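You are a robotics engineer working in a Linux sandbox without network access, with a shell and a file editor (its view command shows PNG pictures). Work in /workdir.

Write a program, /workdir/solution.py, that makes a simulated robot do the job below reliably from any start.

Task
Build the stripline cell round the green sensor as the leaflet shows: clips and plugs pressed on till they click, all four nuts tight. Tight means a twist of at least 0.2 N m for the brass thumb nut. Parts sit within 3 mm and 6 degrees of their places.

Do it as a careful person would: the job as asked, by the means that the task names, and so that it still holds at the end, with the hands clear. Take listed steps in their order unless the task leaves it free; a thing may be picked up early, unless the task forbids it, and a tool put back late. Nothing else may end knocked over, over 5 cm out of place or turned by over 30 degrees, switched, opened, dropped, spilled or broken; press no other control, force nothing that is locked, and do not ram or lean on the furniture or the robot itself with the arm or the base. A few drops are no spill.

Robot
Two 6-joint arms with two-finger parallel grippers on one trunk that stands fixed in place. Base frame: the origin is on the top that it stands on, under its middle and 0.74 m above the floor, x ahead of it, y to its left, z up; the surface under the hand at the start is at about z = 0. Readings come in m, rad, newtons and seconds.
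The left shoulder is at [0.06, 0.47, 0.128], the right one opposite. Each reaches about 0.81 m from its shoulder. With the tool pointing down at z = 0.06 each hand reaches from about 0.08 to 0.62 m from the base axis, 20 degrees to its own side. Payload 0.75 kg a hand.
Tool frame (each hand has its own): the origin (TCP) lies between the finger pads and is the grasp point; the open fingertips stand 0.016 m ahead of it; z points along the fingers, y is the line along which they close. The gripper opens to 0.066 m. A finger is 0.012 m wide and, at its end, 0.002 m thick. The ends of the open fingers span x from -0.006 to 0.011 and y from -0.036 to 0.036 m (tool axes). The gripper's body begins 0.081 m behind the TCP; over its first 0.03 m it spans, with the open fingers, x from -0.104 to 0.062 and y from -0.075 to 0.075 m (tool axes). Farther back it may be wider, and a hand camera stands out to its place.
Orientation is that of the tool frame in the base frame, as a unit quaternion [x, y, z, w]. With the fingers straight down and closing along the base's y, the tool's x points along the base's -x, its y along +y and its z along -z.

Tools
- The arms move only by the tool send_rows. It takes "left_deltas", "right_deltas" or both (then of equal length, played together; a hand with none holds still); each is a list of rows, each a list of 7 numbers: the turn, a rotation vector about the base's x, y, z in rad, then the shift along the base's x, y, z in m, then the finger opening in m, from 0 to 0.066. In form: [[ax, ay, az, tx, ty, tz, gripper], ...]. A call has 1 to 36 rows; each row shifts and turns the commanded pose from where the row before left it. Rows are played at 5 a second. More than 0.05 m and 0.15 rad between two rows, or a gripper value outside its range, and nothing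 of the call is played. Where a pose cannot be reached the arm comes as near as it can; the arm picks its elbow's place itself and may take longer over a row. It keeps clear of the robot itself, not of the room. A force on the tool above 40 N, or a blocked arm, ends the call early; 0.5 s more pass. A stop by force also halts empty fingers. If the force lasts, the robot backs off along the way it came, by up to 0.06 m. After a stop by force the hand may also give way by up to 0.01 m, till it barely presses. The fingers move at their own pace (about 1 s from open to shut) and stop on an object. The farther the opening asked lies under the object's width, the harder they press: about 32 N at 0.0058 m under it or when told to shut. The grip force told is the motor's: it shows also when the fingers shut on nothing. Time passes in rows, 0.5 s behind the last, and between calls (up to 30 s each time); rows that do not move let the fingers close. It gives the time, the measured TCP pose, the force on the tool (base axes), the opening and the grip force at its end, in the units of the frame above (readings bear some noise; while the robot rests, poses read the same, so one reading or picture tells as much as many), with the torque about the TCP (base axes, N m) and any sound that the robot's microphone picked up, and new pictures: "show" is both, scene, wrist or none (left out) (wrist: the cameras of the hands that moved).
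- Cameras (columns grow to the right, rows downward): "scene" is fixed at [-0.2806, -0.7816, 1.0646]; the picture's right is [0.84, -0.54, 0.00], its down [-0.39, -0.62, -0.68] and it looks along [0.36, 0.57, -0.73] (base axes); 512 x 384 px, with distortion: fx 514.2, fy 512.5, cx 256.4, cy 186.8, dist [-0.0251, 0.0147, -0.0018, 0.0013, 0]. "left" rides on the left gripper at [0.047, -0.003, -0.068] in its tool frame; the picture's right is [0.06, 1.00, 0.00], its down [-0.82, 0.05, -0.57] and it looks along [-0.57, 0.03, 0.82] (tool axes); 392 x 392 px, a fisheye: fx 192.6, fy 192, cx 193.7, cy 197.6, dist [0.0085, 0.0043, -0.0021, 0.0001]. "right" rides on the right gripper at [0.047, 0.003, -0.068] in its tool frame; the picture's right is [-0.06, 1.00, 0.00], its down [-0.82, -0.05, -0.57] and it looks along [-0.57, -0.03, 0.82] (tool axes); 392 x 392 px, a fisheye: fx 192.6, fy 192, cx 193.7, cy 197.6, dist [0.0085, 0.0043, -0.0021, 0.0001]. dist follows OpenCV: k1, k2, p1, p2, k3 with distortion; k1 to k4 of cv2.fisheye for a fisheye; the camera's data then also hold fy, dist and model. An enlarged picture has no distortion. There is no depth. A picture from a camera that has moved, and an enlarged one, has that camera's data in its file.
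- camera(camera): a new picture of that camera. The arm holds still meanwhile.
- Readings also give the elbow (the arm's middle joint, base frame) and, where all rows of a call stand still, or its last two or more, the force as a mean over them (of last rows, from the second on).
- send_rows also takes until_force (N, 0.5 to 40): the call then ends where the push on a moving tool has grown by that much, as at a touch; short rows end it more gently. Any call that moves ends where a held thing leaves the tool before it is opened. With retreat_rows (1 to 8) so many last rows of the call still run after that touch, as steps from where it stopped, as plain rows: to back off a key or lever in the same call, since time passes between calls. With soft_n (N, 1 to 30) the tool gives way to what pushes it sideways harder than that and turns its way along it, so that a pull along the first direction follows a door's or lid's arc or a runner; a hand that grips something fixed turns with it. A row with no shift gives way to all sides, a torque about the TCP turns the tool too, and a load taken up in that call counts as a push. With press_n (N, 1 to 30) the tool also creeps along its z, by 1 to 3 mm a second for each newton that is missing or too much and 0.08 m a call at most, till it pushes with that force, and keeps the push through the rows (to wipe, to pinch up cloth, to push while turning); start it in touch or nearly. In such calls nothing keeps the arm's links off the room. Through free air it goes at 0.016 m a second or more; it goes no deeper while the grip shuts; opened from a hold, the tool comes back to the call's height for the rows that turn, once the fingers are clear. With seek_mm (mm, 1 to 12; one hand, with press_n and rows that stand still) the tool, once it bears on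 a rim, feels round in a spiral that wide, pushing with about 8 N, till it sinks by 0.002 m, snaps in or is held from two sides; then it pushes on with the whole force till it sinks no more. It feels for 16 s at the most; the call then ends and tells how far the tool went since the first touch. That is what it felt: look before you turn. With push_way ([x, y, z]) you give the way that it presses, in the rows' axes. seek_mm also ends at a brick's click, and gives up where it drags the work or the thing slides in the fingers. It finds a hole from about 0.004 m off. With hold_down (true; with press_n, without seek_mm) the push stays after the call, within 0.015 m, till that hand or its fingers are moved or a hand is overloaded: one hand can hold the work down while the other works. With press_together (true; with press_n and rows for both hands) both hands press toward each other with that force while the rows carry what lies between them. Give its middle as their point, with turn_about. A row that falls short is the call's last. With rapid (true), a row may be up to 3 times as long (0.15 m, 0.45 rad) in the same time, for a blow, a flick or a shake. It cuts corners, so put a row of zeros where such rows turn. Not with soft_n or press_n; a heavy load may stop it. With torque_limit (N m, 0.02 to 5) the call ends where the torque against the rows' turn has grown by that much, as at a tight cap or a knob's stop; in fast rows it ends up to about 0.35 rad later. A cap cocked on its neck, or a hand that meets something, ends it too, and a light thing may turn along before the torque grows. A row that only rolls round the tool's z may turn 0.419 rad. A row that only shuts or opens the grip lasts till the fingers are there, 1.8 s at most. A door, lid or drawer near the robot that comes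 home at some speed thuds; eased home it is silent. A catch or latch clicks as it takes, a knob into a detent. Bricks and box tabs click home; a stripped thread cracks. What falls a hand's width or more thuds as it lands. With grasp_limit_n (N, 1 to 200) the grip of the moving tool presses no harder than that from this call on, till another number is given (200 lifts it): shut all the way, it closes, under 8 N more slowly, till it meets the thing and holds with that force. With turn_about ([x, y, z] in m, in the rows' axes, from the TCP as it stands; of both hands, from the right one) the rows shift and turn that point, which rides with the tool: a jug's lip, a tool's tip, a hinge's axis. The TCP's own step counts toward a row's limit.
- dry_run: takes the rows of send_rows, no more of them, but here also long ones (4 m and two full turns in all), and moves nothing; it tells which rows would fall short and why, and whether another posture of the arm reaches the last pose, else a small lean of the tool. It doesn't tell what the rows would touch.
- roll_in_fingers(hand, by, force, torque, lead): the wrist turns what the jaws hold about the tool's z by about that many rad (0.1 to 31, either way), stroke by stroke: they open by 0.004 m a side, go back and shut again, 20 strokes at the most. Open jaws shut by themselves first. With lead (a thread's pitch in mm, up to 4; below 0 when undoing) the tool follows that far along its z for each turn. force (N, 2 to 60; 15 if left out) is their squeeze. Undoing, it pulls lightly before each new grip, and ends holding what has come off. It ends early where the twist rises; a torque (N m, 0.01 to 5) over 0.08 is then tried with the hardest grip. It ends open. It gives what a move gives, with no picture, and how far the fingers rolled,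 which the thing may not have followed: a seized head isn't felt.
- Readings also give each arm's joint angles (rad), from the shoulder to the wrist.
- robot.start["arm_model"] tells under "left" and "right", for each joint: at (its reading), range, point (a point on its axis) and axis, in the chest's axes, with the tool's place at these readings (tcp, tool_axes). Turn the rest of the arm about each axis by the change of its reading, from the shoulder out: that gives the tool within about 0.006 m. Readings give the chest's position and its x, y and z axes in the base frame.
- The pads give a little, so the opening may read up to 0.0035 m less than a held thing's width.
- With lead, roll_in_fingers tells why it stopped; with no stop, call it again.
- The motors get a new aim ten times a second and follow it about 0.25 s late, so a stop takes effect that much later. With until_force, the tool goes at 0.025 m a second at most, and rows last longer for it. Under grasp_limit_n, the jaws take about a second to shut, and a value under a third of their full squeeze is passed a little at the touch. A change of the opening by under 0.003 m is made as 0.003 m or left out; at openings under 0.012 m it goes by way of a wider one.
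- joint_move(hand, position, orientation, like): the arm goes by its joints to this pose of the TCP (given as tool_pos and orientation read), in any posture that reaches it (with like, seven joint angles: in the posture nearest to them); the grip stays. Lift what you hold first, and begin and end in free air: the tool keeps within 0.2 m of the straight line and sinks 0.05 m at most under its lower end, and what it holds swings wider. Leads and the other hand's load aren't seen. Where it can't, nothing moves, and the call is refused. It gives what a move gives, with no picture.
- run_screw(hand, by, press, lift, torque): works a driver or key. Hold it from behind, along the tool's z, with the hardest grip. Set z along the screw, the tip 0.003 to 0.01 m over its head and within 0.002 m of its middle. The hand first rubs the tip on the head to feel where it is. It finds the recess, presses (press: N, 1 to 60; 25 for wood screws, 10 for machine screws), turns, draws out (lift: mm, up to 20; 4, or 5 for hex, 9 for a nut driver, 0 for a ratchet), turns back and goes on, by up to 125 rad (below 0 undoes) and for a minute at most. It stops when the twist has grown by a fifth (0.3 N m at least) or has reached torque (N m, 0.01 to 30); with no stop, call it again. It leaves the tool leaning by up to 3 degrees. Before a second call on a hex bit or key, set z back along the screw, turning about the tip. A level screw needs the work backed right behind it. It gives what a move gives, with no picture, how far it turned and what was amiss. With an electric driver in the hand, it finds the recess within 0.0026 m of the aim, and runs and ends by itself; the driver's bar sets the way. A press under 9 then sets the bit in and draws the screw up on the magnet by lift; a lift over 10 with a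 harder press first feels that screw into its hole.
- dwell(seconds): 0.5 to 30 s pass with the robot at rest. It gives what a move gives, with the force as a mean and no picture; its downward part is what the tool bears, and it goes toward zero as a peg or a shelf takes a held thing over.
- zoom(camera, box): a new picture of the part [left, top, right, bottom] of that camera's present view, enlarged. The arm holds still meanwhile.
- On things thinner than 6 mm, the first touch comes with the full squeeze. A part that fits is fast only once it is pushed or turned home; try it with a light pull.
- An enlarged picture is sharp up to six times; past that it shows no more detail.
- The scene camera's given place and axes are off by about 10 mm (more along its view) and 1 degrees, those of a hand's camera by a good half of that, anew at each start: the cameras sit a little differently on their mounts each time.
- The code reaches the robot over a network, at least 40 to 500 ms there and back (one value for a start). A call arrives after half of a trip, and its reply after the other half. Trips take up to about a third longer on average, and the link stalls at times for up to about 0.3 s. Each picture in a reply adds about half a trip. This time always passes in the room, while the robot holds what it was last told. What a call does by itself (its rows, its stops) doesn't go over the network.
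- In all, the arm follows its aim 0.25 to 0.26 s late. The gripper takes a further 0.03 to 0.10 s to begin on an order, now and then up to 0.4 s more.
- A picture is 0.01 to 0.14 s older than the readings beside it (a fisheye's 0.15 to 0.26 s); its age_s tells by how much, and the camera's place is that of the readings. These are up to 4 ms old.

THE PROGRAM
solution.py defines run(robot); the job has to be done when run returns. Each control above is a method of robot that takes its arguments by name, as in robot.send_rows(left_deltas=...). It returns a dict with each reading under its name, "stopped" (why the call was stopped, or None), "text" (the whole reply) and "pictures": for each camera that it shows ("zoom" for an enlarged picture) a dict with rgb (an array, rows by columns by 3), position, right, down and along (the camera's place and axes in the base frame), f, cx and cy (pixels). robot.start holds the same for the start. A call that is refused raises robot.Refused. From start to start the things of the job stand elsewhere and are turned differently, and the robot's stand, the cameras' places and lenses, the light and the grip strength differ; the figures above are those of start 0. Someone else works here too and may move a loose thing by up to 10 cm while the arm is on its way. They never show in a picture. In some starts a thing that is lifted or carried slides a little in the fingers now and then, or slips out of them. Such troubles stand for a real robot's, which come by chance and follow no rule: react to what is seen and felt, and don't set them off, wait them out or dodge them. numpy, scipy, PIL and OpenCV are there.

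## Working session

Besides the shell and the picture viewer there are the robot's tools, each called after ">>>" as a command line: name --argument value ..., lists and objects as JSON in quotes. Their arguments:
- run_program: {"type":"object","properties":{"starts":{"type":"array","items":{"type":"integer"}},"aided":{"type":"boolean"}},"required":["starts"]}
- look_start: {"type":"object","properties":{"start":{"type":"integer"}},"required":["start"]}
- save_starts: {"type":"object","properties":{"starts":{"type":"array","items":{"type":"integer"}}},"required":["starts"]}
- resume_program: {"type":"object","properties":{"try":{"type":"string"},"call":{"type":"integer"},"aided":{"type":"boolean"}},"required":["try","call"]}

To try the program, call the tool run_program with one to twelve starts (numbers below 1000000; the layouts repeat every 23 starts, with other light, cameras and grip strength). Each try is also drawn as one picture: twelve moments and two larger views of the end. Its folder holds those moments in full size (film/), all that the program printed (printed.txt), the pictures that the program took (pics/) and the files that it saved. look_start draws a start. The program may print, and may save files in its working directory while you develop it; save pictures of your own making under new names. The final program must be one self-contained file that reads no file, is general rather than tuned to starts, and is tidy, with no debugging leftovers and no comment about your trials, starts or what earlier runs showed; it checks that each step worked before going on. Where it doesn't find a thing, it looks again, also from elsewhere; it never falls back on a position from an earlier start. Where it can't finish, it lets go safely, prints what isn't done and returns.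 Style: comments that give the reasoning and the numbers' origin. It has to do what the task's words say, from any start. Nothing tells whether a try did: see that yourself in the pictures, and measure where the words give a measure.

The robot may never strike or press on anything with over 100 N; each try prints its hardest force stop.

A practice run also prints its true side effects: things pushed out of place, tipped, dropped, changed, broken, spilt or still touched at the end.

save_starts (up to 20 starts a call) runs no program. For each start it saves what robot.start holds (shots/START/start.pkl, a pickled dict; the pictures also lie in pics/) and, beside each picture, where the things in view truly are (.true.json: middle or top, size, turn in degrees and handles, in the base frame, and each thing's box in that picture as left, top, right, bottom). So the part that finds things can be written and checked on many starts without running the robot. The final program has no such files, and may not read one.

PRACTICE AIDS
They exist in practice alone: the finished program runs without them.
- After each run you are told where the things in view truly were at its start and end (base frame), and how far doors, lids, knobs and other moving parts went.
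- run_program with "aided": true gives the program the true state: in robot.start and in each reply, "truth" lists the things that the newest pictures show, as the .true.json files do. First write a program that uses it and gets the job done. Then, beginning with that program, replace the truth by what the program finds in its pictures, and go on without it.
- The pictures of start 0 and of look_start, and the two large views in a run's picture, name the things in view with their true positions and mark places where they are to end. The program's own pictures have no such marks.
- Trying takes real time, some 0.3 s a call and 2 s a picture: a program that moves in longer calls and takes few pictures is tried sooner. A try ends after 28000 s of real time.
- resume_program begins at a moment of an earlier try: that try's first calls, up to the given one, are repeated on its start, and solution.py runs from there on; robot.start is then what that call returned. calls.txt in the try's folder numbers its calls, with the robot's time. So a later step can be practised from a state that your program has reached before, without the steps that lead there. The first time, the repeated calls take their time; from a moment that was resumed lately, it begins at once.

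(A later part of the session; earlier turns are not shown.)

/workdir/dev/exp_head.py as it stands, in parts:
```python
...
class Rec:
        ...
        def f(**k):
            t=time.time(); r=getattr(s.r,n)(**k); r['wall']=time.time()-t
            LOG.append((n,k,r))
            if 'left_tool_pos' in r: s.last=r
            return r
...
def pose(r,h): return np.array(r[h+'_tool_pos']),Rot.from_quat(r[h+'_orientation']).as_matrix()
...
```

View /workdir/tmp/a.png

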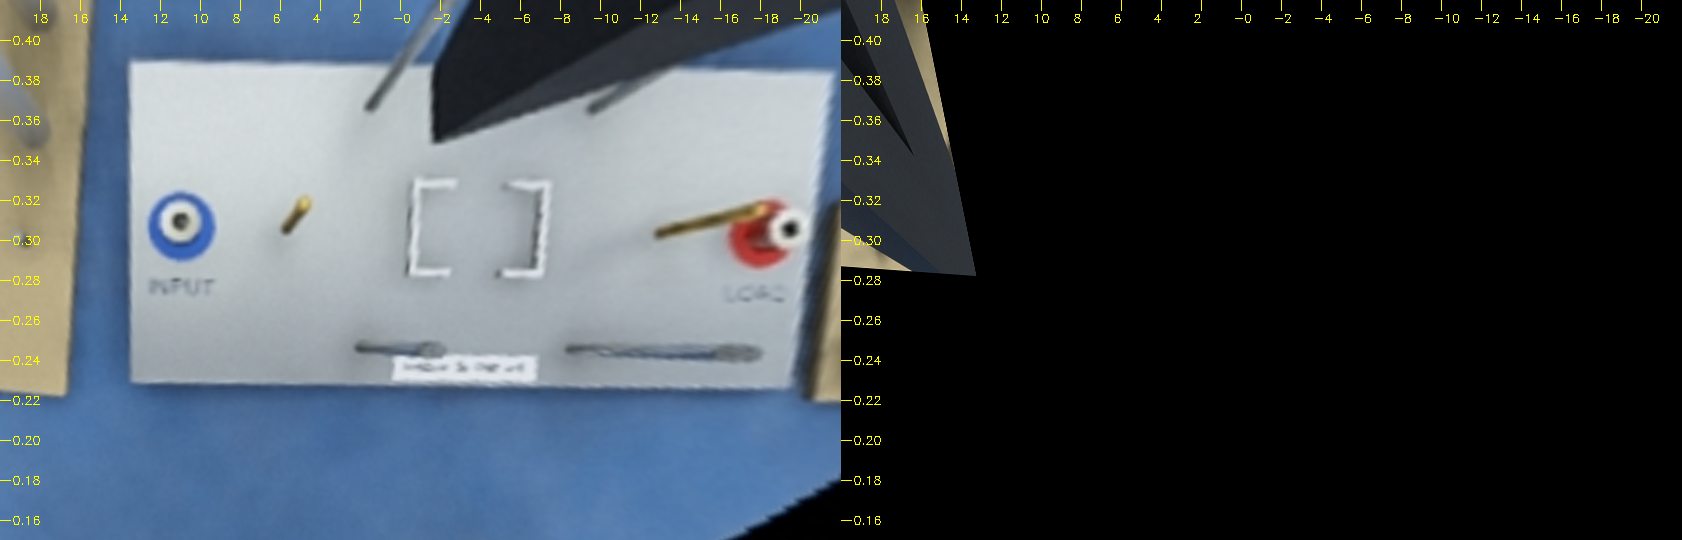

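```bash
cd /workdir; mkdir -p src; cat > src/10_geom.py <<'E'
import numpy as np
import cv2
from scipy.spatial import ConvexHull
from scipy.spatial.transform import Rotation

X, Y, Z = np.eye(3)


def unit(v):
    v = np.asarray(v, float)
    return v / np.maximum(np.linalg.norm(v, axis=-1, keepdims=True), 1e-12)


def turn(rotvec):
    return Rotation.from_rotvec(rotvec).as_matrix()


def rotvec(R):
    return Rotation.from_matrix(R).as_rotvec()


def frame(R=None, p=None):
    T = np.eye(4)
    if R is not None:
        T[:3, :3] = R
    if p is not None:
        T[:3, 3] = p
    return T


def inverse(T):
    return frame(T[:3, :3].T, -T[:3, :3].T @ T[:3, 3])


def apply(T, points):
    return np.asarray(points, float) @ T[:3, :3].T + T[:3, 3]


def flat(x, y, z=0.0, yaw=0.0):
    return frame(turn(Z * yaw), [x, y, z])


def yaw_of(T):
    return np.arctan2(T[1, 0], T[0, 0])


def wrap(angle, period=2 * np.pi):
    return (angle + period / 2) % period - period / 2


def shifted(T, step):
    return frame(T[:3, :3], T[:3, 3] + step)


def nudged(T, step):
    """T moved by (shift, rotation vector about its own origin), both in the outer frame's axes."""
    return frame(turn(step[3:]) @ T[:3, :3], T[:3, 3] + step[:3])


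def gap(A, B):
    """The step for which nudged(B, step) is A."""
    return np.r_[A[:3, 3] - B[:3, 3], rotvec(A[:3, :3] @ B[:3, :3].T)]


def swing(a, b):
    """The shortest rotation that takes direction a to direction b."""
    a, b = unit(a), unit(b)
    axis = np.cross(a, b)
    if np.linalg.norm(axis) < 1e-9:
        return np.eye(3) if a @ b > 0 else turn(np.pi * unit(np.cross(a, [0.6, 0.8, 0.01])))
    return turn(unit(axis) * np.arctan2(np.linalg.norm(axis), a @ b))
E
cat > src/20_cam.py <<'E'


class Picture:
    """One picture with its lens. Points are given in the camera's own axes (right, down, along)."""

    def __init__(self, data):
        self.rgb = data["rgb"]
        self.f = np.array([data["f"], data.get("fy", data["f"])], float)
        self.c = np.array([data["cx"], data["cy"]], float)
        self.model = data.get("model")
        self.dist = data.get("dist")
        u, _, vt = np.linalg.svd(np.array([data["right"], data["down"], data["along"]], float).T)
        self.told = frame(u @ vt, data["position"])
        self.size = np.array(self.rgb.shape[1::-1])
        # Differences of log colour do not depend on the exposure or on the colour cast;
        # the 12 keeps the grain of black things from counting as contrast.
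        self.log = np.log(cv2.GaussianBlur(self.rgb.astype(np.float32), (0, 0), 0.7) + 12)
        self.soft = np.sqrt(cv2.GaussianBlur(self.rgb.astype(np.float32), (0, 0), 0.7) + 4)

    def _bend(self, t):
        k, t2 = self.dist, t * t
        return 1 + t2 * (k[0] + t2 * (k[1] + t2 * (k[2] + t2 * k[3])))

    def _radial(self, x):
        k1, k2, p1, p2, k3 = self.dist
        a, b = x[..., 0], x[..., 1]
        r2 = np.minimum(a * a + b * b, 2.0)
        g = 1 + r2 * (k1 + r2 * (k2 + r2 * k3))
        return np.stack([a * g + 2 * p1 * a * b + p2 * (r2 + 2 * a * a),
                         b * g + p1 * (r2 + 2 * b * b) + 2 * p2 * a * b], -1)

    def pixel(self, q):
        if self.model == "fisheye":
            r = np.hypot(q[..., 0], q[..., 1]) + 1e-12
            t = np.minimum(np.arctan2(r, q[..., 2]), 1.7)
            x = q[..., :2] * (t * self._bend(t) / r)[..., None]
        else:
            x = q[..., :2] / np.maximum(q[..., 2:], 1e-4)
            if self.model == "radial":
                x = self._radial(x)
        return x * self.f + self.c

    def ray(self, uv):
        x = (np.asarray(uv, float) - self.c) / self.f
        if self.model == "fisheye":
            bent = np.linalg.norm(x, axis=-1) + 1e-12
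            t = bent
            for _ in range(5):
                t = bent / self._bend(t)
            return np.concatenate([x * (np.sin(t) / bent)[..., None], np.cos(t)[..., None]], -1)
        if self.model == "radial":
            seen = x
            for _ in range(5):
                x = x + seen - self._radial(x)
        return unit(np.concatenate([x, np.ones_like(x[..., :1])], -1))

    def shows(self, uv, margin=3):
        inside = np.all((uv >= margin) & (uv <= self.size - 1 - margin), axis=-1)
        if self.model == "fisheye":                      # the corners lie outside the image circle
            inside &= np.linalg.norm(uv - self.c, axis=-1) < 205 - margin
        return inside

    def sample(self, layer, uv):
        uv = np.clip(uv, -10, 2000).astype(np.float32)
        grid = uv.reshape(uv.shape[0], -1, 2)
        out = cv2.remap(layer, grid[..., 0], grid[..., 1], cv2.INTER_LINEAR, borderMode=cv2.BORDER_REPLICATE)
        return out.reshape(uv.shape[:-1] + layer.shape[2:])
E
cat > src/30_solids.py <<'E'


# Typical look of each material (8-bit RGB); only their differences are used.
COLOURS = dict(table=(72, 110, 165), plate=(185, 192, 198), steel=(135, 140, 148), white=(235, 238, 242),
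               brass=(175, 140, 45), copper=(215, 125, 70), black=(30, 32, 36), green=(50, 160, 85),
               red=(200, 45, 45), blue=(40, 90, 205), wood=(185, 165, 120))
MATERIALS = list(COLOURS)
TONES = np.sqrt(np.array([COLOURS[m] for m in MATERIALS], float) + 4)


def spaced(length, step, least=2):
    n = max(least, int(round(length / step)))
    return (np.arange(n) + 0.5) / n


class Convex:
    """A convex solid, given by its corners. It hides what lies behind it, and shows no edges."""

    def __init__(self, colour, corners):
        self.colour = MATERIALS.index(colour)
        self.corners = np.asarray(corners, float)
        self.planes = np.unique(ConvexHull(self.corners).equations.round(9), axis=0)

    def hit(self, eye, rays):
        """How far along each ray the solid begins (inf for a miss)."""
        toward = rays @ self.planes[:, :3].T
        toward = np.where(np.abs(toward) < 1e-12, 1e-12, toward)
        t = -(self.planes[:, :3] @ eye + self.planes[:, 3]) / toward
        enter = np.where(toward < 0, t, -np.inf).max(-1)
        leave = np.where(toward > 0, t, np.inf).min(-1)
        return np.where((enter < leave) & (enter > 0), enter, np.inf)

    def distance(self, points):
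        """A lower bound of the distance of the points from the solid (negative inside)."""
        return (points @ self.planes[:, :3].T + self.planes[:, 3]).max(-1)

    def edges(self, eye, step):
        return []


class Slab(Convex):
    """A convex outline (counterclockwise) drawn up from z0 to z1."""

    def __init__(self, colour, outline, z0, z1, foot=True):
        self.outline, self.z0, self.z1, self.foot = np.asarray(outline, float), z0, z1, foot
        super().__init__(colour, [[x, y, z] for x, y in self.outline for z in (z0, z1)])

    def edges(self, eye, step):
        """Edge samples as (points, tangents, outward directions)."""
        found = []
        ring = np.c_[self.outline, np.zeros(len(self.outline))]
        along = unit(np.roll(ring, -1, 0) - ring)
        outward = np.cross(along, Z)
        facing = np.einsum("ij,ij->i", eye - ring, outward) > 0
        for i, (a, b) in enumerate(zip(ring, np.roll(ring, -1, 0))):
            s = spaced(np.linalg.norm(b - a), step, 1)[:, None]
            for z, up in ((self.z1, 1), (self.z0, -1)):
                if (facing[i] or (eye[2] - z) * up > 0) and (up > 0 or self.foot):
                    found.append((a + s * (b - a) + Z * z, along[i], unit(outward[i] + Z * up)))
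            if facing[i] != facing[i - 1] and self.z1 - self.z0 > 2 * step:
                s = spaced(self.z1 - self.z0, step)[:, None]
                found.append((a + Z * (self.z0 + s * (self.z1 - self.z0)), Z, unit(outward[i] + outward[i - 1])))
        return found


def box(colour, x0, x1, y0, y1, z0, z1, foot=True):
    return Slab(colour, [(x0, y0), (x1, y0), (x1, y1), (x0, y1)], z0, z1, foot)


class Round:
    """An upright cylinder; with z0 equal to z1, a flat disc (a painted ring, the mouth of a hole)."""

    def __init__(self, colour, radius, z0, z1, x=0.0, y=0.0, rims=(True, True)):
        self.colour = MATERIALS.index(colour)
        self.radius, self.z0, self.z1, self.at, self.rims = radius, z0, z1, np.array([x, y, 0.0]), rims
        ring = [(np.cos(a), np.sin(a)) for a in np.arange(8) * np.pi / 4]
        self.corners = np.array([[x + radius * c, y + radius * s, z] for c, s in ring for z in (z0, z1)])

    def hit(self, eye, rays):
        e = eye - self.at
        a = rays[..., 0] ** 2 + rays[..., 1] ** 2 + 1e-15
        b = rays[..., 0] * e[0] + rays[..., 1] * e[1]
        square = b * b - a * (e[0] ** 2 + e[1] ** 2 - self.radius ** 2)
        root = np.sqrt(np.maximum(square, 0))
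        dz = np.where(np.abs(rays[..., 2]) < 1e-12, 1e-12, rays[..., 2])
        t0, t1 = (self.z0 - 2e-5 - e[2]) / dz, (self.z1 + 2e-5 - e[2]) / dz
        enter = np.maximum((-b - root) / a, np.minimum(t0, t1))
        leave = np.minimum((-b + root) / a, np.maximum(t0, t1))
        return np.where((square > 0) & (enter < leave) & (enter > 0), enter, np.inf)

    def distance(self, points):
        side = np.hypot(points[..., 0] - self.at[0], points[..., 1] - self.at[1]) - self.radius
        return np.maximum(side, np.maximum(self.z0 - points[..., 2], points[..., 2] - self.z1))

    def edges(self, eye, step):
        found = []
        e = eye - self.at
        a = 2 * np.pi * spaced(2 * np.pi * self.radius, step, 8)
        out = np.c_[np.cos(a), np.sin(a), 0 * a]
        if self.z0 == self.z1:
            up = np.sign(e[2] - self.z0)
            return [(self.at + self.radius * out + Z * self.z0, np.cross(Z, out), unit(out + Z * up))]
        for z, up, drawn in ((self.z0, -1, self.rims[0]), (self.z1, 1, self.rims[1])):
            seen = out[(out @ e > self.radius) | ((e[2] - z) * up > 0)]
            if drawn and len(seen):
                found.append((self.at + self.radius * seen + Z * z, np.cross(Z, seen), unit(seen + Z * up)))
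        far = np.hypot(e[0], e[1])
        if far > 1.2 * self.radius:
            s = spaced(self.z1 - self.z0, step)[:, None]
            for side in (-1, 1):
                a = np.arctan2(e[1], e[0]) + side * np.arccos(self.radius / far)
                out = np.array([np.cos(a), np.sin(a), 0])
                found.append((self.at + self.radius * out + Z * (self.z0 + s * (self.z1 - self.z0)), Z, out))
        return found


class Body:
    """Solids that share a pose."""

    def __init__(self, kind, solids, pose):
        self.kind, self.solids, self.pose = kind, solids, pose

    @property
    def at(self):
        return self.pose[:3, 3]

    def edges(self, eye, step):
        """Edge samples in the outer frame: points, tangents, outward directions, index of the solid."""
        own = apply(inverse(self.pose), eye)
        rows = [np.c_[p, np.broadcast_to(t, p.shape), np.broadcast_to(o, p.shape), np.full(len(p), i)]
                for i, solid in enumerate(self.solids) for p, t, o in solid.edges(own, step)]
        rows = np.vstack(rows) if rows else np.zeros((0, 10))
        R = self.pose[:3, :3]
        return apply(self.pose, rows[:, :3]), rows[:, 3:6] @ R.T, rows[:, 6:9] @ R.T, rows[:, 9].astype(int)

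    def distance(self, points):
        own = apply(inverse(self.pose), points)
        return np.min([solid.distance(own) for solid in self.solids], axis=0)


def cast(bodies, eye, rays):
    """Distance, material and index of the body that each ray meets first (-1: the table)."""
    depth = np.full(rays.shape[:-1], np.inf)
    material = np.zeros(rays.shape[:-1], int)
    which = np.full(rays.shape[:-1], -1)
    for i, body in enumerate(bodies):
        own_eye, own_rays = apply(inverse(body.pose), eye), rays @ body.pose[:3, :3]
        for solid in body.solids:
            t = solid.hit(own_eye, own_rays)
            nearer = t < depth
            depth[nearer], material[nearer], which[nearer] = t[nearer], solid.colour, i
    return depth, material, which
E
cat > src/40_fit.py <<'E'


class Trace:
    """The model's visible edges in one picture, with the picture's contrast across each of them."""
    STEP = 0.5                                           # px between the samples of a profile

    def __init__(self, picture, camera, targets, others, reach, pitch=4.0, valid=None):
        eye, to_camera = camera[:3, 3], inverse(camera)
        rows = []
        for i, body in enumerate(targets):
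            away = max(np.linalg.norm(body.at - eye), 0.06)
            p, t, out, solid = body.edges(eye, pitch * away / picture.f[0])
            rows.append((p, t, out, solid, np.full(len(p), i)))
        p, t, out, solid, body = (np.concatenate(c) for c in zip(*rows))
        uv = picture.pixel(apply(to_camera, p))
        keep = picture.shows(uv)
        p, t, out, solid, body, uv = (a[keep] for a in (p, t, out, solid, body, uv))
        tangent = picture.pixel(apply(to_camera, p + 1e-4 * t)) - uv
        long_enough = np.linalg.norm(tangent, axis=1) * np.linalg.norm(p - eye, axis=1) > 0.15e-4 * picture.f[0]
        tangent = unit(tangent)
        normal = np.c_[-tangent[:, 1], tangent[:, 0]]
        # One ray tells whether the edge is hidden, and one to each side what it should look like.
        sight = p + 2e-4 * out - eye
        sides = [picture.ray(uv + s * normal) @ camera[:3, :3].T for s in (-1.5, 1.5)]
        depth, material, _ = cast(list(targets) + list(others), eye, np.stack([unit(sight)] + sides))
        far = np.linalg.norm(sight, axis=1)
        keep = long_enough & (depth[0] > far - 3e-4)
        if valid is not None:
            keep &= valid(uv)
        self.p, self.solid, self.body, self.uv, self.normal = (a[keep] for a in (p, solid, body, uv, normal))
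        self.materials = material[1:, keep].T
        self.count = int(keep.sum())
        self.offsets = np.arange(-reach, reach + 1e-6, self.STEP)
        # How many pixels an edge moves across itself for each metre that its point moves.
        self.slope = np.stack([np.einsum("ij,ij->i", picture.pixel(apply(to_camera, self.p + 1e-5 * d)) - self.uv,
                                         self.normal) for d in (X, Y, Z)], 1) / 1e-5
        self.contrast = self._contrast(picture, tangent[keep]) if self.count else np.zeros((0, len(self.offsets)))

    def _contrast(self, picture, tangent):
        across = np.r_[self.offsets[0] - self.STEP, self.offsets, self.offsets[-1] + self.STEP]
        grid = self.uv[:, None] + across[:, None] * self.normal[:, None]
        profile = np.mean([picture.sample(picture.soft, grid + s * tangent[:, None]) for s in (-1.2, 0, 1.2)], 0)
        change = (profile[:, 2:] - profile[:, :-2]) / (2 * self.STEP)

        def stress_hue(v):                               # shading changes brightness, but hardly the hue
            return v - 0.5 * v.mean(-1, keepdims=True)

        change = stress_hue(change)
        expected = stress_hue(TONES[self.materials[:, 1]] - TONES[self.materials[:, 0]])
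        size = np.linalg.norm(change, axis=-1)
        along = np.einsum("ijk,ik->ij", change, unit(expected))
        telling = np.linalg.norm(expected, axis=1) > 2.5
        size = np.where(telling[:, None], np.maximum(along, 0), 0.7 * size)
        return size * picture.shows(grid[:, 1:-1], 1)

    def match(self, guess, spread):
        """Where each edge most likely lies (px from its model), given a guess, and how far to trust it."""
        c = self.contrast
        padded = np.pad(c, ((0, 0), (1, 1)), mode="edge")
        left, right = padded[:, :-2], padded[:, 2:]
        peak = (c > left) & (c >= right)
        place = self.offsets + self.STEP * np.clip(0.5 * (left - right) / np.minimum(left - 2 * c + right, -1e-9), -1, 1)
        strength = peak * c ** 2 / (c ** 2 + 0.25 ** 2) * c / (c.max(1, keepdims=True) + 1e-9)
        odds = strength * np.exp(-0.5 * ((place - guess[:, None]) / spread) ** 2)
        total = odds.sum(1)
        return (odds * place).sum(1) / (total + 1e-12), total / (total + 0.15)

    def jacobian(self, origin):
        """Edge shift for a (shift, turn about origin) of the model."""
        return np.c_[self.slope, np.cross(self.p - origin, self.slope)]


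def solve_edges(traces, jacobians, prior, offset, spreads, noise=1.0):
    """Most likely step of the unknowns, their information matrix and each edge's trust.

    `prior` is the information on the unknowns and `offset` how far they already are from its mean.
    The match window narrows from round to round, so that wrong edges drop out.
    """
    step = np.zeros(len(offset))
    for spread in spreads:
        info, pull, trusts = prior.copy(), -prior @ offset, []
        for trace, J in zip(traces, jacobians):
            place, trust = trace.match(J @ step, spread)
            weight = trust / max(noise, spread) ** 2
            info = info + J.T @ (J * weight[:, None])
            pull = pull + J.T @ (weight * place)
            trusts.append(trust)
        step = np.linalg.solve(info, pull)
    return step, info, trusts
E
cat > dev/lib.py <<'E'
import glob,pickle,sys,os
_src=''.join(open(f).read() for f in sorted(glob.glob('/workdir/src/*.py')))
open('/workdir/dev/_all.py','w').write(_src)
from _all import *
np.set_printoptions(precision=4,suppress=True,linewidth=170)
def views(path):
    L=pickle.load(open(path,'rb')); out=[]; last=None
    for n,k,r in L:
        if 'left_tool_pos' in r: last=r
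        if n in('camera','zoom'):
            for c,p in r['pictures'].items(): out.append((k['camera'],n,p,last))
    return out
def draw(pic,tr,trust=None,s=3,im=None):
    if im is None: im=cv2.resize(pic.rgb,None,fx=s,fy=s,interpolation=cv2.INTER_CUBIC)
    for i,uv in enumerate(tr.uv):
        c=(255,255,0) if trust is None else ((0,255,0) if trust[i]>0.5 else (255,0,0))
        cv2.circle(im,tuple(np.round(((uv+0.5)*s-0.5)*16).astype(int)),16,c,-1,cv2.LINE_AA,4)
    return im
def mont(ims,out,cols):
    H=max(i.shape[0] for i in ims);W=max(i.shape[1] for i in ims); rows=(len(ims)+cols-1)//cols
    m=np.zeros((H*rows,W*cols,3),np.uint8)
    for k,i in enumerate(ims): m[k//cols*H:k//cols*H+i.shape[0],k%cols*W:k%cols*W+i.shape[1]]=i
    cv2.imwrite(out,m[:,:,::-1])
E
cat > dev/platefit.py <<'E'
from lib import *
D=dict(L=0.165,W=0.08,jack=0.14,ring=0.016,jr=0.009,jh=0.02,bore=0.004,pin=0.09,pr=0.003,ph=0.054,sx=0.06,sy=0.05,sr=0.003,sh=0.098,nx=0.019,ny=0.029,nw=0.003,nh=0.013,ng=0.012)
def plate(D):
    t=0.008; S=[box('plate',-D['W'],D['W'],-D['L'],D['L'],0,t,foot=False)]
    for s,c in((1,'blue'),(-1,'red')):
        S+=[Round(c,D['ring'],t,t,0,s*D['jack']),Round('steel',D['jr'],t,D['jh'],0,s*D['jack'],rims=(False,True)),Round('black',D['bore'],D['jh']+1e-5,D['jh']+1e-5,0,s*D['jack']),
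            Round('brass',D['pr'],t,D['ph'],0,s*D['pin'])]
        a,b=sorted((s*D['ny'],s*(D['ny']+D['nw'])))
        S.append(box('white',-D['nx']-D['nw'],D['nx']+D['nw'],a,b,t,D['nh'],foot=False))
        for u in(1,-1):
            S.append(Round('steel',D['sr'],t,D['sh'],u*D['sx'],s*D['sy']))
            a,b=sorted((s*D['ng'],s*D['ny'])); c0,c1=sorted((u*D['nx'],u*(D['nx']+D['nw'])))
            S.append(box('white',c0,c1,a,b,t,D['nh'],foot=False))
    return S
def fingermask(pic):
    if pic.model!='fisheye': 
        d=(pic.rgb.max(2)<75)
    else:
        d=(pic.rgb.max(2)<85); d[:150]=0
    d=cv2.morphologyEx(d.astype(np.uint8),cv2.MORPH_OPEN,np.ones((5,5)))
    d=cv2.dilate(d,np.ones((9,9)))
    return lambda uv: d[uv[:,1].astype(int),uv[:,0].astype(int)]==0
def fitcam(pic,cam,B,sched=((25,(12,12,8,8,6,6)),(12,(6,4,4,3,3)),(6,(3,2,2,1.5)),(4,(1.5,1,1,0.8)),(4,(1,0.8,0.8)))):
    v=fingermask(pic); cam0=cam
    prior=np.diag(1/np.r_[[0.02]*3,[0.1]*3]**2)
    for reach,sp in sched:
        tr=Trace(pic,cam,[B],[],reach,valid=v)
        st,info,trust=solve_edges([tr],[-tr.jacobian(cam[:3,3])],prior,gap(cam,cam0),sp)
        cam=nudged(cam,st)
    return cam,tr,trust[0],info
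if __name__=='__main__':
    V=[v for v in views('../runs/005_start1/log.pkl') if v[1]=='camera']
    B=Body('plate',plate(D),flat(0.305,-0.03,0,-0.01)); ims=[];out=[]
    for i,(h,n,p,r) in enumerate(V):
        pic=Picture(p); cam,tr,trust,info=fitcam(pic,pic.told,B)
        g=gap(cam,pic.told); print(i,h,tr.count,round(trust.mean(),2),(g[:3]*1000).round(1),np.degrees(g[3:]).round(1)); out.append(cam)
        if i%8==0: ims.append(draw(pic,tr,trust,2)[:520])
    mont(ims,'../tmp/a.png',3); pickle.dump(out,open('../tmp/cams.pkl','wb'))
E
cd dev; time python3 platefit.py
```

```text
0 left 430 0.6 [25.  -4.2  9.4] [1.8 5.6 0.1]
1 left 438 0.54 [31.2  6.   7.2] [-4.   6.1  0.1]
2 left 299 0.62 [29.8 13.2  0.3] [-5.1  6.2  0.4]
3 left 508 0.56 [13.7 -3.7  4.7] [-1.2  1.  -1.3]
4 left 496 0.52 [25.5 -7.5  5.9] [1.  5.9 2. ]
5 left 443 0.6 [30.2 -6.8 17.5] [ 0.1  5.7 -0.6]
6 left 426 0.55 [32.5  1.3 10.2] [-1.6  6.2  0.6]
7 left 351 0.68 [ 40.  -11.2  20.5] [0.7 8.3 0.1]
8 left 383 0.57 [30.1  7.   5. ] [-3.8  6.2 -0. ]
9 left 348 0.66 [21.3 -8.3 11.3] [0.8 5.2 1.1]
10 left 366 0.61 [25.   7.   4.5] [-1.4  5.9  0.6]
11 left 461 0.57 [25.7 -5.8 12.1] [ 0.8  5.4 -0.3]
12 left 402 0.64 [27.1 -1.7 15.8] [1.2 7.4 2. ]
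13 left 241 0.69 [28.  -6.9 20.4] [-1.   5.2 -0.4]
14 left 472 0.54 [35.  -7.3 14.4] [-0.6  5.5 -2.2]
15 left 408 0.61 [43.1 -5.3  9.9] [-0.9  9.6 -0. ]
16 left 390 0.29 [-3.6 60.4 55.5] [-1.3 -7.4 -1.1]
17 left 373 0.66 [19.2 -6.3 12.4] [0.5 5.4 1. ]
18 left 399 0.62 [27.8 -6.6 18.3] [-1.6  3.9 -0.9]
19 left 341 0.64 [19.4 -3.6  2.8] [0.1 4.4 1.2]
20 left 454 0.61 [ 29.6 -10.6  13. ] [-0.4  4.9 -0.3]
21 left 432 0.62 [24.7 -4.4 10.5] [1.6 5.7 0.3]
22 left 472 0.52 [24.9  5.1  5.3] [-3.9  3.6 -0.7]
23 left 259 0.71 [ 32.7   4.6 -14.8] [1.9 1.9 4.1]
24 right 479 0.36 [-19.7  12.1 -17. ] [ -6.7 -11.6  -2.6]
25 right 524 0.41 [ 10.3  -1.3 -10.1] [-5.9 -4.7  1.6]
26 right 497 0.25 [-22.6   7.7 -16.8] [-5.5 -7.7 -6.7]
27 right 277 0.57 [ 14.5 -12.2  -8.2] [-3.4 -4.4  1.1]
28 right 436 0.5 [ -0.1   0.  -26.6] [-4.2 -9.4 -0.9]
29 right 505 0.54 [18.  -8.1 -7.9] [-2.2 -3.5 -0.2]
30 right 471 0.25 [30.1 35.4 -3.8] [-3.8  1.2  0.9]
31 right 438 0.17 [17.5 45.  13.5] [-14.    4.1  -1.3]
32 right 391 0.33 [-9.5 -9.6 -6.1] [-3.2 -5.  -5.1]
33 right 481 0.24 [ 16.7  -0.7 -18.6] [-4.9  1.1 -3.7]
34 right 295 0.32 [-7.4  6.1  0.2] [-6.9 -8.  -0.9]
35 right 465 0.44 [ -9.3  -2.2 -17.7] [-3.6 -9.5  0.2]
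36 right 345 0.48 [  2.6 -12.5  -3.3] [-1.3 -5.9  1.3]
37 right 462 0.57 [11.9 -1.  -6.2] [-6.6 -3.2  0.4]
38 right 460 0.28 [-40.9  11.1 -28.5] [ -6.4 -16.4  -3.5]
39 right 519 0.23 [ -6.4  14.2 -10.1] [-7.1 -3.8 -7.1]
40 right 450 0.28 [-16.8  10.  -35.5] [ -1.8 -10.3  -7.7]
41 right 479 0.57 [  8.2  -5.8 -21.2] [-4.2 -6.  -0. ]
42 right 453 0.34 [-10.4   4.4 -12.5] [-4.3 -8.4 -4.4]
43 right 311 0.62 [14.3 -5.3 -2.7] [-5.8 -2.9  0.2]
44 right 377 0.28 [-13.5  -2.8 -18.1] [-2.7 -6.2 -4.8]
45 right 459 0.13 [ 15.2 -26.6  32.8] [-0.5  8.1 -5.3]
46 right 366 0.54 [ -1.9  -8.7 -19. ] [-4.  -7.4  0.4]
real	0m3.507s
user	0m3.281s
sys	0m0.243s
```

View /workdir/tmp/a.png

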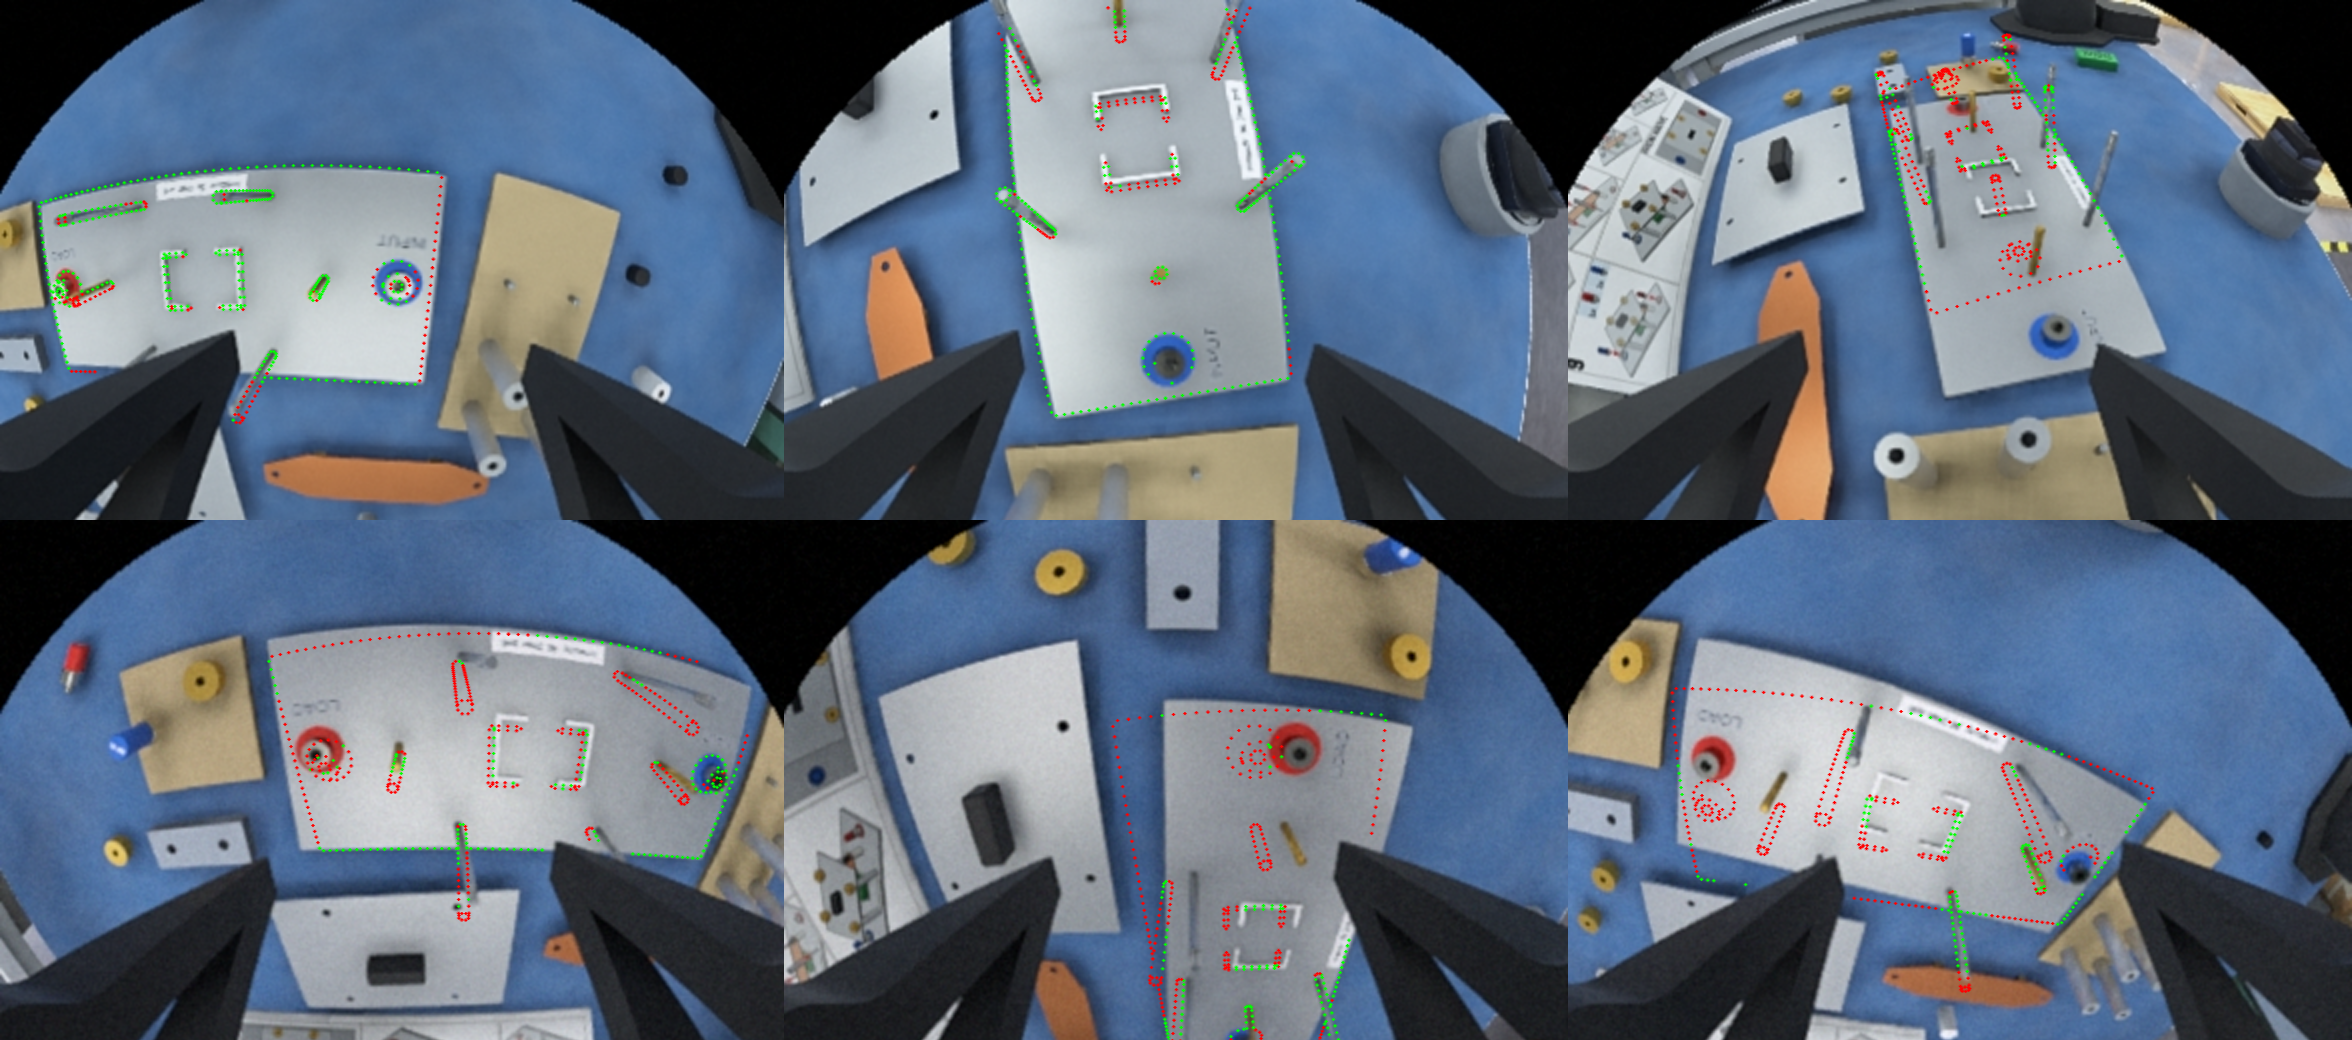

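```bash
cd /workdir/dev; cat > dims.py <<'E'
from platefit import *
import _all
V=[v for v in views('../runs/005_start1/log.pkl') if v[1]=='camera']
pics=[Picture(v[2]) for v in V]
pose=flat(0.305,-0.03,0,-0.01)
rng=np.random.default_rng(0)
def multi(pic,h,B,n):
    best=None
    for k in range(n):
        g=np.r_[[0.027,0,0.01,0,0.1,0]] if h=='left' else np.r_[0.01,-0.005,-0.01,-0.08,-0.07,0]
        g=g+rng.normal(size=6)*np.r_[[0.006]*3,[0.03]*3]*(k>0)
        cam,tr,trust,info=fitcam(pic,nudged(pic.told,g),B)
        if best is None or trust.mean()>best[0]: best=(trust.mean(),cam)
    return best
def refine(D,cams,use,keys,sp):
    B=Body('plate',plate(D),pose); n=len(keys); 
    H=np.eye(n)/0.003**2; b=np.zeros(n); Js=[];trs=[]
    for i in use:
        pic,cam=pics[i],cams[i]
        tr=Trace(pic,cam,[B],[],5,valid=fingermask(pic)); eye=cam[:3,3]
        # move each sample with its solid's parameters: nearest-sample differencing with frozen counts
        cache=[]; orig=_all.spaced
        def rec(l,s,least=2): r=orig(l,s,least); cache.append(r); return r
        step=4*max(np.linalg.norm(B.at-eye),0.06)/pic.f[0]
        _all.spaced=rec; p0=B.edges(eye,step)[0]
        from scipy.spatial import cKDTree
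        idx=cKDTree(p0).query(tr.p)[1]; Jd=np.zeros((tr.count,n))
        for j,k in enumerate(keys):
            it=iter(cache); _all.spaced=lambda l,s,least=2: next(it)
            D2=dict(D); D2[k]+=1e-7
            try:
                p1=Body('p',plate(D2),pose).edges(eye,step)[0]
                Jd[:,j]=np.einsum('ij,ij->i',(p1-p0)[idx]/1e-7,tr.slope)
            except Exception as e: pass
        _all.spaced=orig
        J=np.zeros((tr.count,n+6*len(use))); J[:,:n]=Jd; k=n+6*len(trs); J[:,k:k+6]=-tr.jacobian(eye)
        Js.append(J); trs.append(tr)
    prior=np.diag(1/np.r_[[0.003]*n,[0.01,0.01,0.01,0.05,0.05,0.05]*len(use)]**2)
    st,info,trusts=solve_edges(trs,Js,prior,np.zeros(len(prior)),sp)
    for j,k in enumerate(keys): D[k]+=st[j]
    for m,i in enumerate(use): cams[i]=nudged(cams[i],st[n+6*m:n+6*m+6])
    print({k:round(v*1000,2) for k,v in D.items()},np.mean([t.mean() for t in trusts]).round(3))
keys=[k for k in D if k!='pin']
B=Body('plate',plate(D),pose)
res=[multi(p,v[0],B,4) for p,v in zip(pics,V)]; cams=[r[1] for r in res]
use=[i for i,r in enumerate(res) if r[0]>0.5]; print(len(use))
for sp in ((3,2,2),(2,2,1.5),(2,1.5,1),(1.5,1,1),(1,1,0.8)): refine(D,cams,use,keys,sp)
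B=Body('plate',plate(D),pose)
res=[multi(p,v[0],B,8) for p,v in zip(pics,V)]; cams=[r[1] for r in res]
print([round(r[0],2) for r in res])
use=[i for i,r in enumerate(res) if r[0]>0.58]; print(len(use))
for sp in ((2,1.5,1),(1.5,1,1),(1,1,0.8)): refine(D,cams,use,keys,sp)
pickle.dump((D,cams,use),open('../tmp/cams.pkl','wb'))
E
time python3 dims.py
```

```text
47
{'L': np.float64(165.47), 'W': np.float64(75.6), 'jack': np.float64(140.41), 'ring': np.float64(15.43), 'jr': np.float64(8.71), 'jh': np.float64(20.06), 'bore': np.float64(3.31), 'pin': 90.0, 'pr': np.float64(2.38), 'ph': np.float64(52.69), 'sx': np.float64(57.34), 'sy': np.float64(51.29), 'sr': np.float64(2.03), 'sh': np.float64(94.46), 'nx': np.float64(20.23), 'ny': np.float64(30.36), 'nw': np.float64(0.42), 'nh': np.float64(12.25), 'ng': np.float64(11.89)} 0.801
{'L': np.float64(164.62), 'W': np.float64(74.63), 'jack': np.float64(139.78), 'ring': np.float64(15.38), 'jr': np.float64(8.84), 'jh': np.float64(20.07), 'bore': np.float64(3.32), 'pin': 90.0, 'pr': np.float64(2.36), 'ph': np.float64(52.82), 'sx': np.float64(56.32), 'sy': np.float64(51.77), 'sr': np.float64(2.11), 'sh': np.float64(94.71), 'nx': np.float64(20.36), 'ny': np.float64(30.69), 'nw': np.float64(0.03), 'nh': np.float64(11.59), 'ng': np.float64(11.99)} 0.817
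{'L': np.float64(164.44), 'W': np.float64(74.48), 'jack': np.float64(139.66), 'ring': np.float64(15.37), 'jr': np.float64(8.9), 'jh': np.float64(19.94), 'bore': np.float64(3.31), 'pin': 90.0, 'pr': np.float64(2.34), 'ph': np.float64(52.74), 'sx': np.float64(55.9), 'sy': np.float64(51.93), 'sr': np.float64(2.41), 'sh': np.float64(94.92), 'nx': np.float64(20.56), 'ny': np.float64(30.92), 'nw': np.float64(0.01), 'nh': np.float64(10.91), 'ng': np.float64(11.98)} 0.792
{'L': np.float64(164.45), 'W': np.float64(74.46), 'jack': np.float64(139.68), 'ring': np.float64(15.37), 'jr': np.float64(8.92), 'jh': np.float64(19.83), 'bore': np.float64(3.31), 'pin': 90.0, 'pr': np.float64(2.36), 'ph': np.float64(52.4), 'sx': np.float64(55.82), 'sy': np.float64(51.95), 'sr': np.float64(2.49), 'sh': np.float64(94.86), 'nx': np.float64(20.97), 'ny': np.float64(30.98), 'nw': np.float64(-0.01), 'nh': np.float64(10.49), 'ng': np.float64(11.91)} 0.796
{'L': np.float64(164.53), 'W': np.float64(74.51), 'jack': np.float64(139.75), 'ring': np.float64(15.38), 'jr': np.float64(8.94), 'jh': np.float64(19.71), 'bore': np.float64(3.31), 'pin': 90.0, 'pr': np.float64(2.36), 'ph': np.float64(52.18), 'sx': np.float64(55.84), 'sy': np.float64(51.94), 'sr': np.float64(2.52), 'sh': np.float64(94.77), 'nx': np.float64(21.67), 'ny': np.float64(30.81), 'nw': np.float64(-0.06), 'nh': np.float64(10.21), 'ng': np.float64(11.9)} 0.779
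[np.float64(0.8), np.float64(0.8), np.float64(0.83), np.float64(0.81), np.float64(0.74), np.float64(0.8), np.float64(0.82), np.float64(0.76), np.float64(0.82), np.float64(0.73), np.float64(0.81), np.float64(0.81), np.float64(0.72), np.float64(0.77), np.float64(0.8), np.float64(0.81), np.float64(0.79), np.float64(0.78), np.float64(0.78), np.float64(0.77), np.float64(0.78), np.float64(0.81), np.float64(0.81), np.float64(0.76), np.float64(0.76), np.float64(0.75), np.float64(0.78), np.float64(0.8), np.float64(0.73), np.float64(0.79), np.float64(0.8), np.float64(0.81), np.float64(0.78), np.float64(0.79), np.float64(0.78), np.float64(0.78), np.float64(0.82), np.float64(0.77), np.float64(0.75), np.float64(0.77), np.float64(0.77), np.float64(0.79), np.float64(0.75), np.float64(0.76), np.float64(0.75), np.float64(0.76), np.float64(0.8)]
47
{'L': np.float64(164.45), 'W': np.float64(74.46), 'jack': np.float64(139.68), 'ring': np.float64(15.37), 'jr': np.float64(8.92), 'jh': np.float64(19.84), 'bore': np.float64(3.31), 'pin': 90.0, 'pr': np.float64(2.35), 'ph': np.float64(52.4), 'sx': np.float64(55.83), 'sy': np.float64(51.96), 'sr': np.float64(2.46), 'sh': np.float64(94.97), 'nx': np.float64(21.12), 'ny': np.float64(31.06), 'nw': np.float64(-0.11), 'nh': np.float64(10.82), 'ng': np.float64(12.0)} 0.795
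{'L': np.float64(164.47), 'W': np.float64(74.47), 'jack': np.float64(139.7), 'ring': np.float64(15.38), 'jr': np.float64(8.92), 'jh': np.float64(19.86), 'bore': np.float64(3.31), 'pin': 90.0, 'pr': np.float64(2.36), 'ph': np.float64(52.33), 'sx': np.float64(55.82), 'sy': np.float64(51.96), 'sr': np.float64(2.5), 'sh': np.float64(94.88), 'nx': np.float64(21.45), 'ny': np.float64(31.11), 'nw': np.float64(-0.12), 'nh': np.float64(10.69), 'ng': np.float64(11.94)} 0.797
{'L': np.float64(164.53), 'W': np.float64(74.53), 'jack': np.float64(139.75), 'ring': np.float64(15.39), 'jr': np.float64(8.94), 'jh': np.float64(19.74), 'bore': np.float64(3.31), 'pin': 90.0, 'pr': np.float64(2.36), 'ph': np.float64(52.19), 'sx': np.float64(55.85), 'sy': np.float64(51.94), 'sr': np.float64(2.52), 'sh': np.float64(94.79), 'nx': np.float64(21.94), 'ny': np.float64(31.02), 'nw': np.float64(-0.11), 'nh': np.float64(10.66), 'ng': np.float64(11.94)} 0.78
real	1m2.143s
user	1m3.494s
sys	0m0.467s
```

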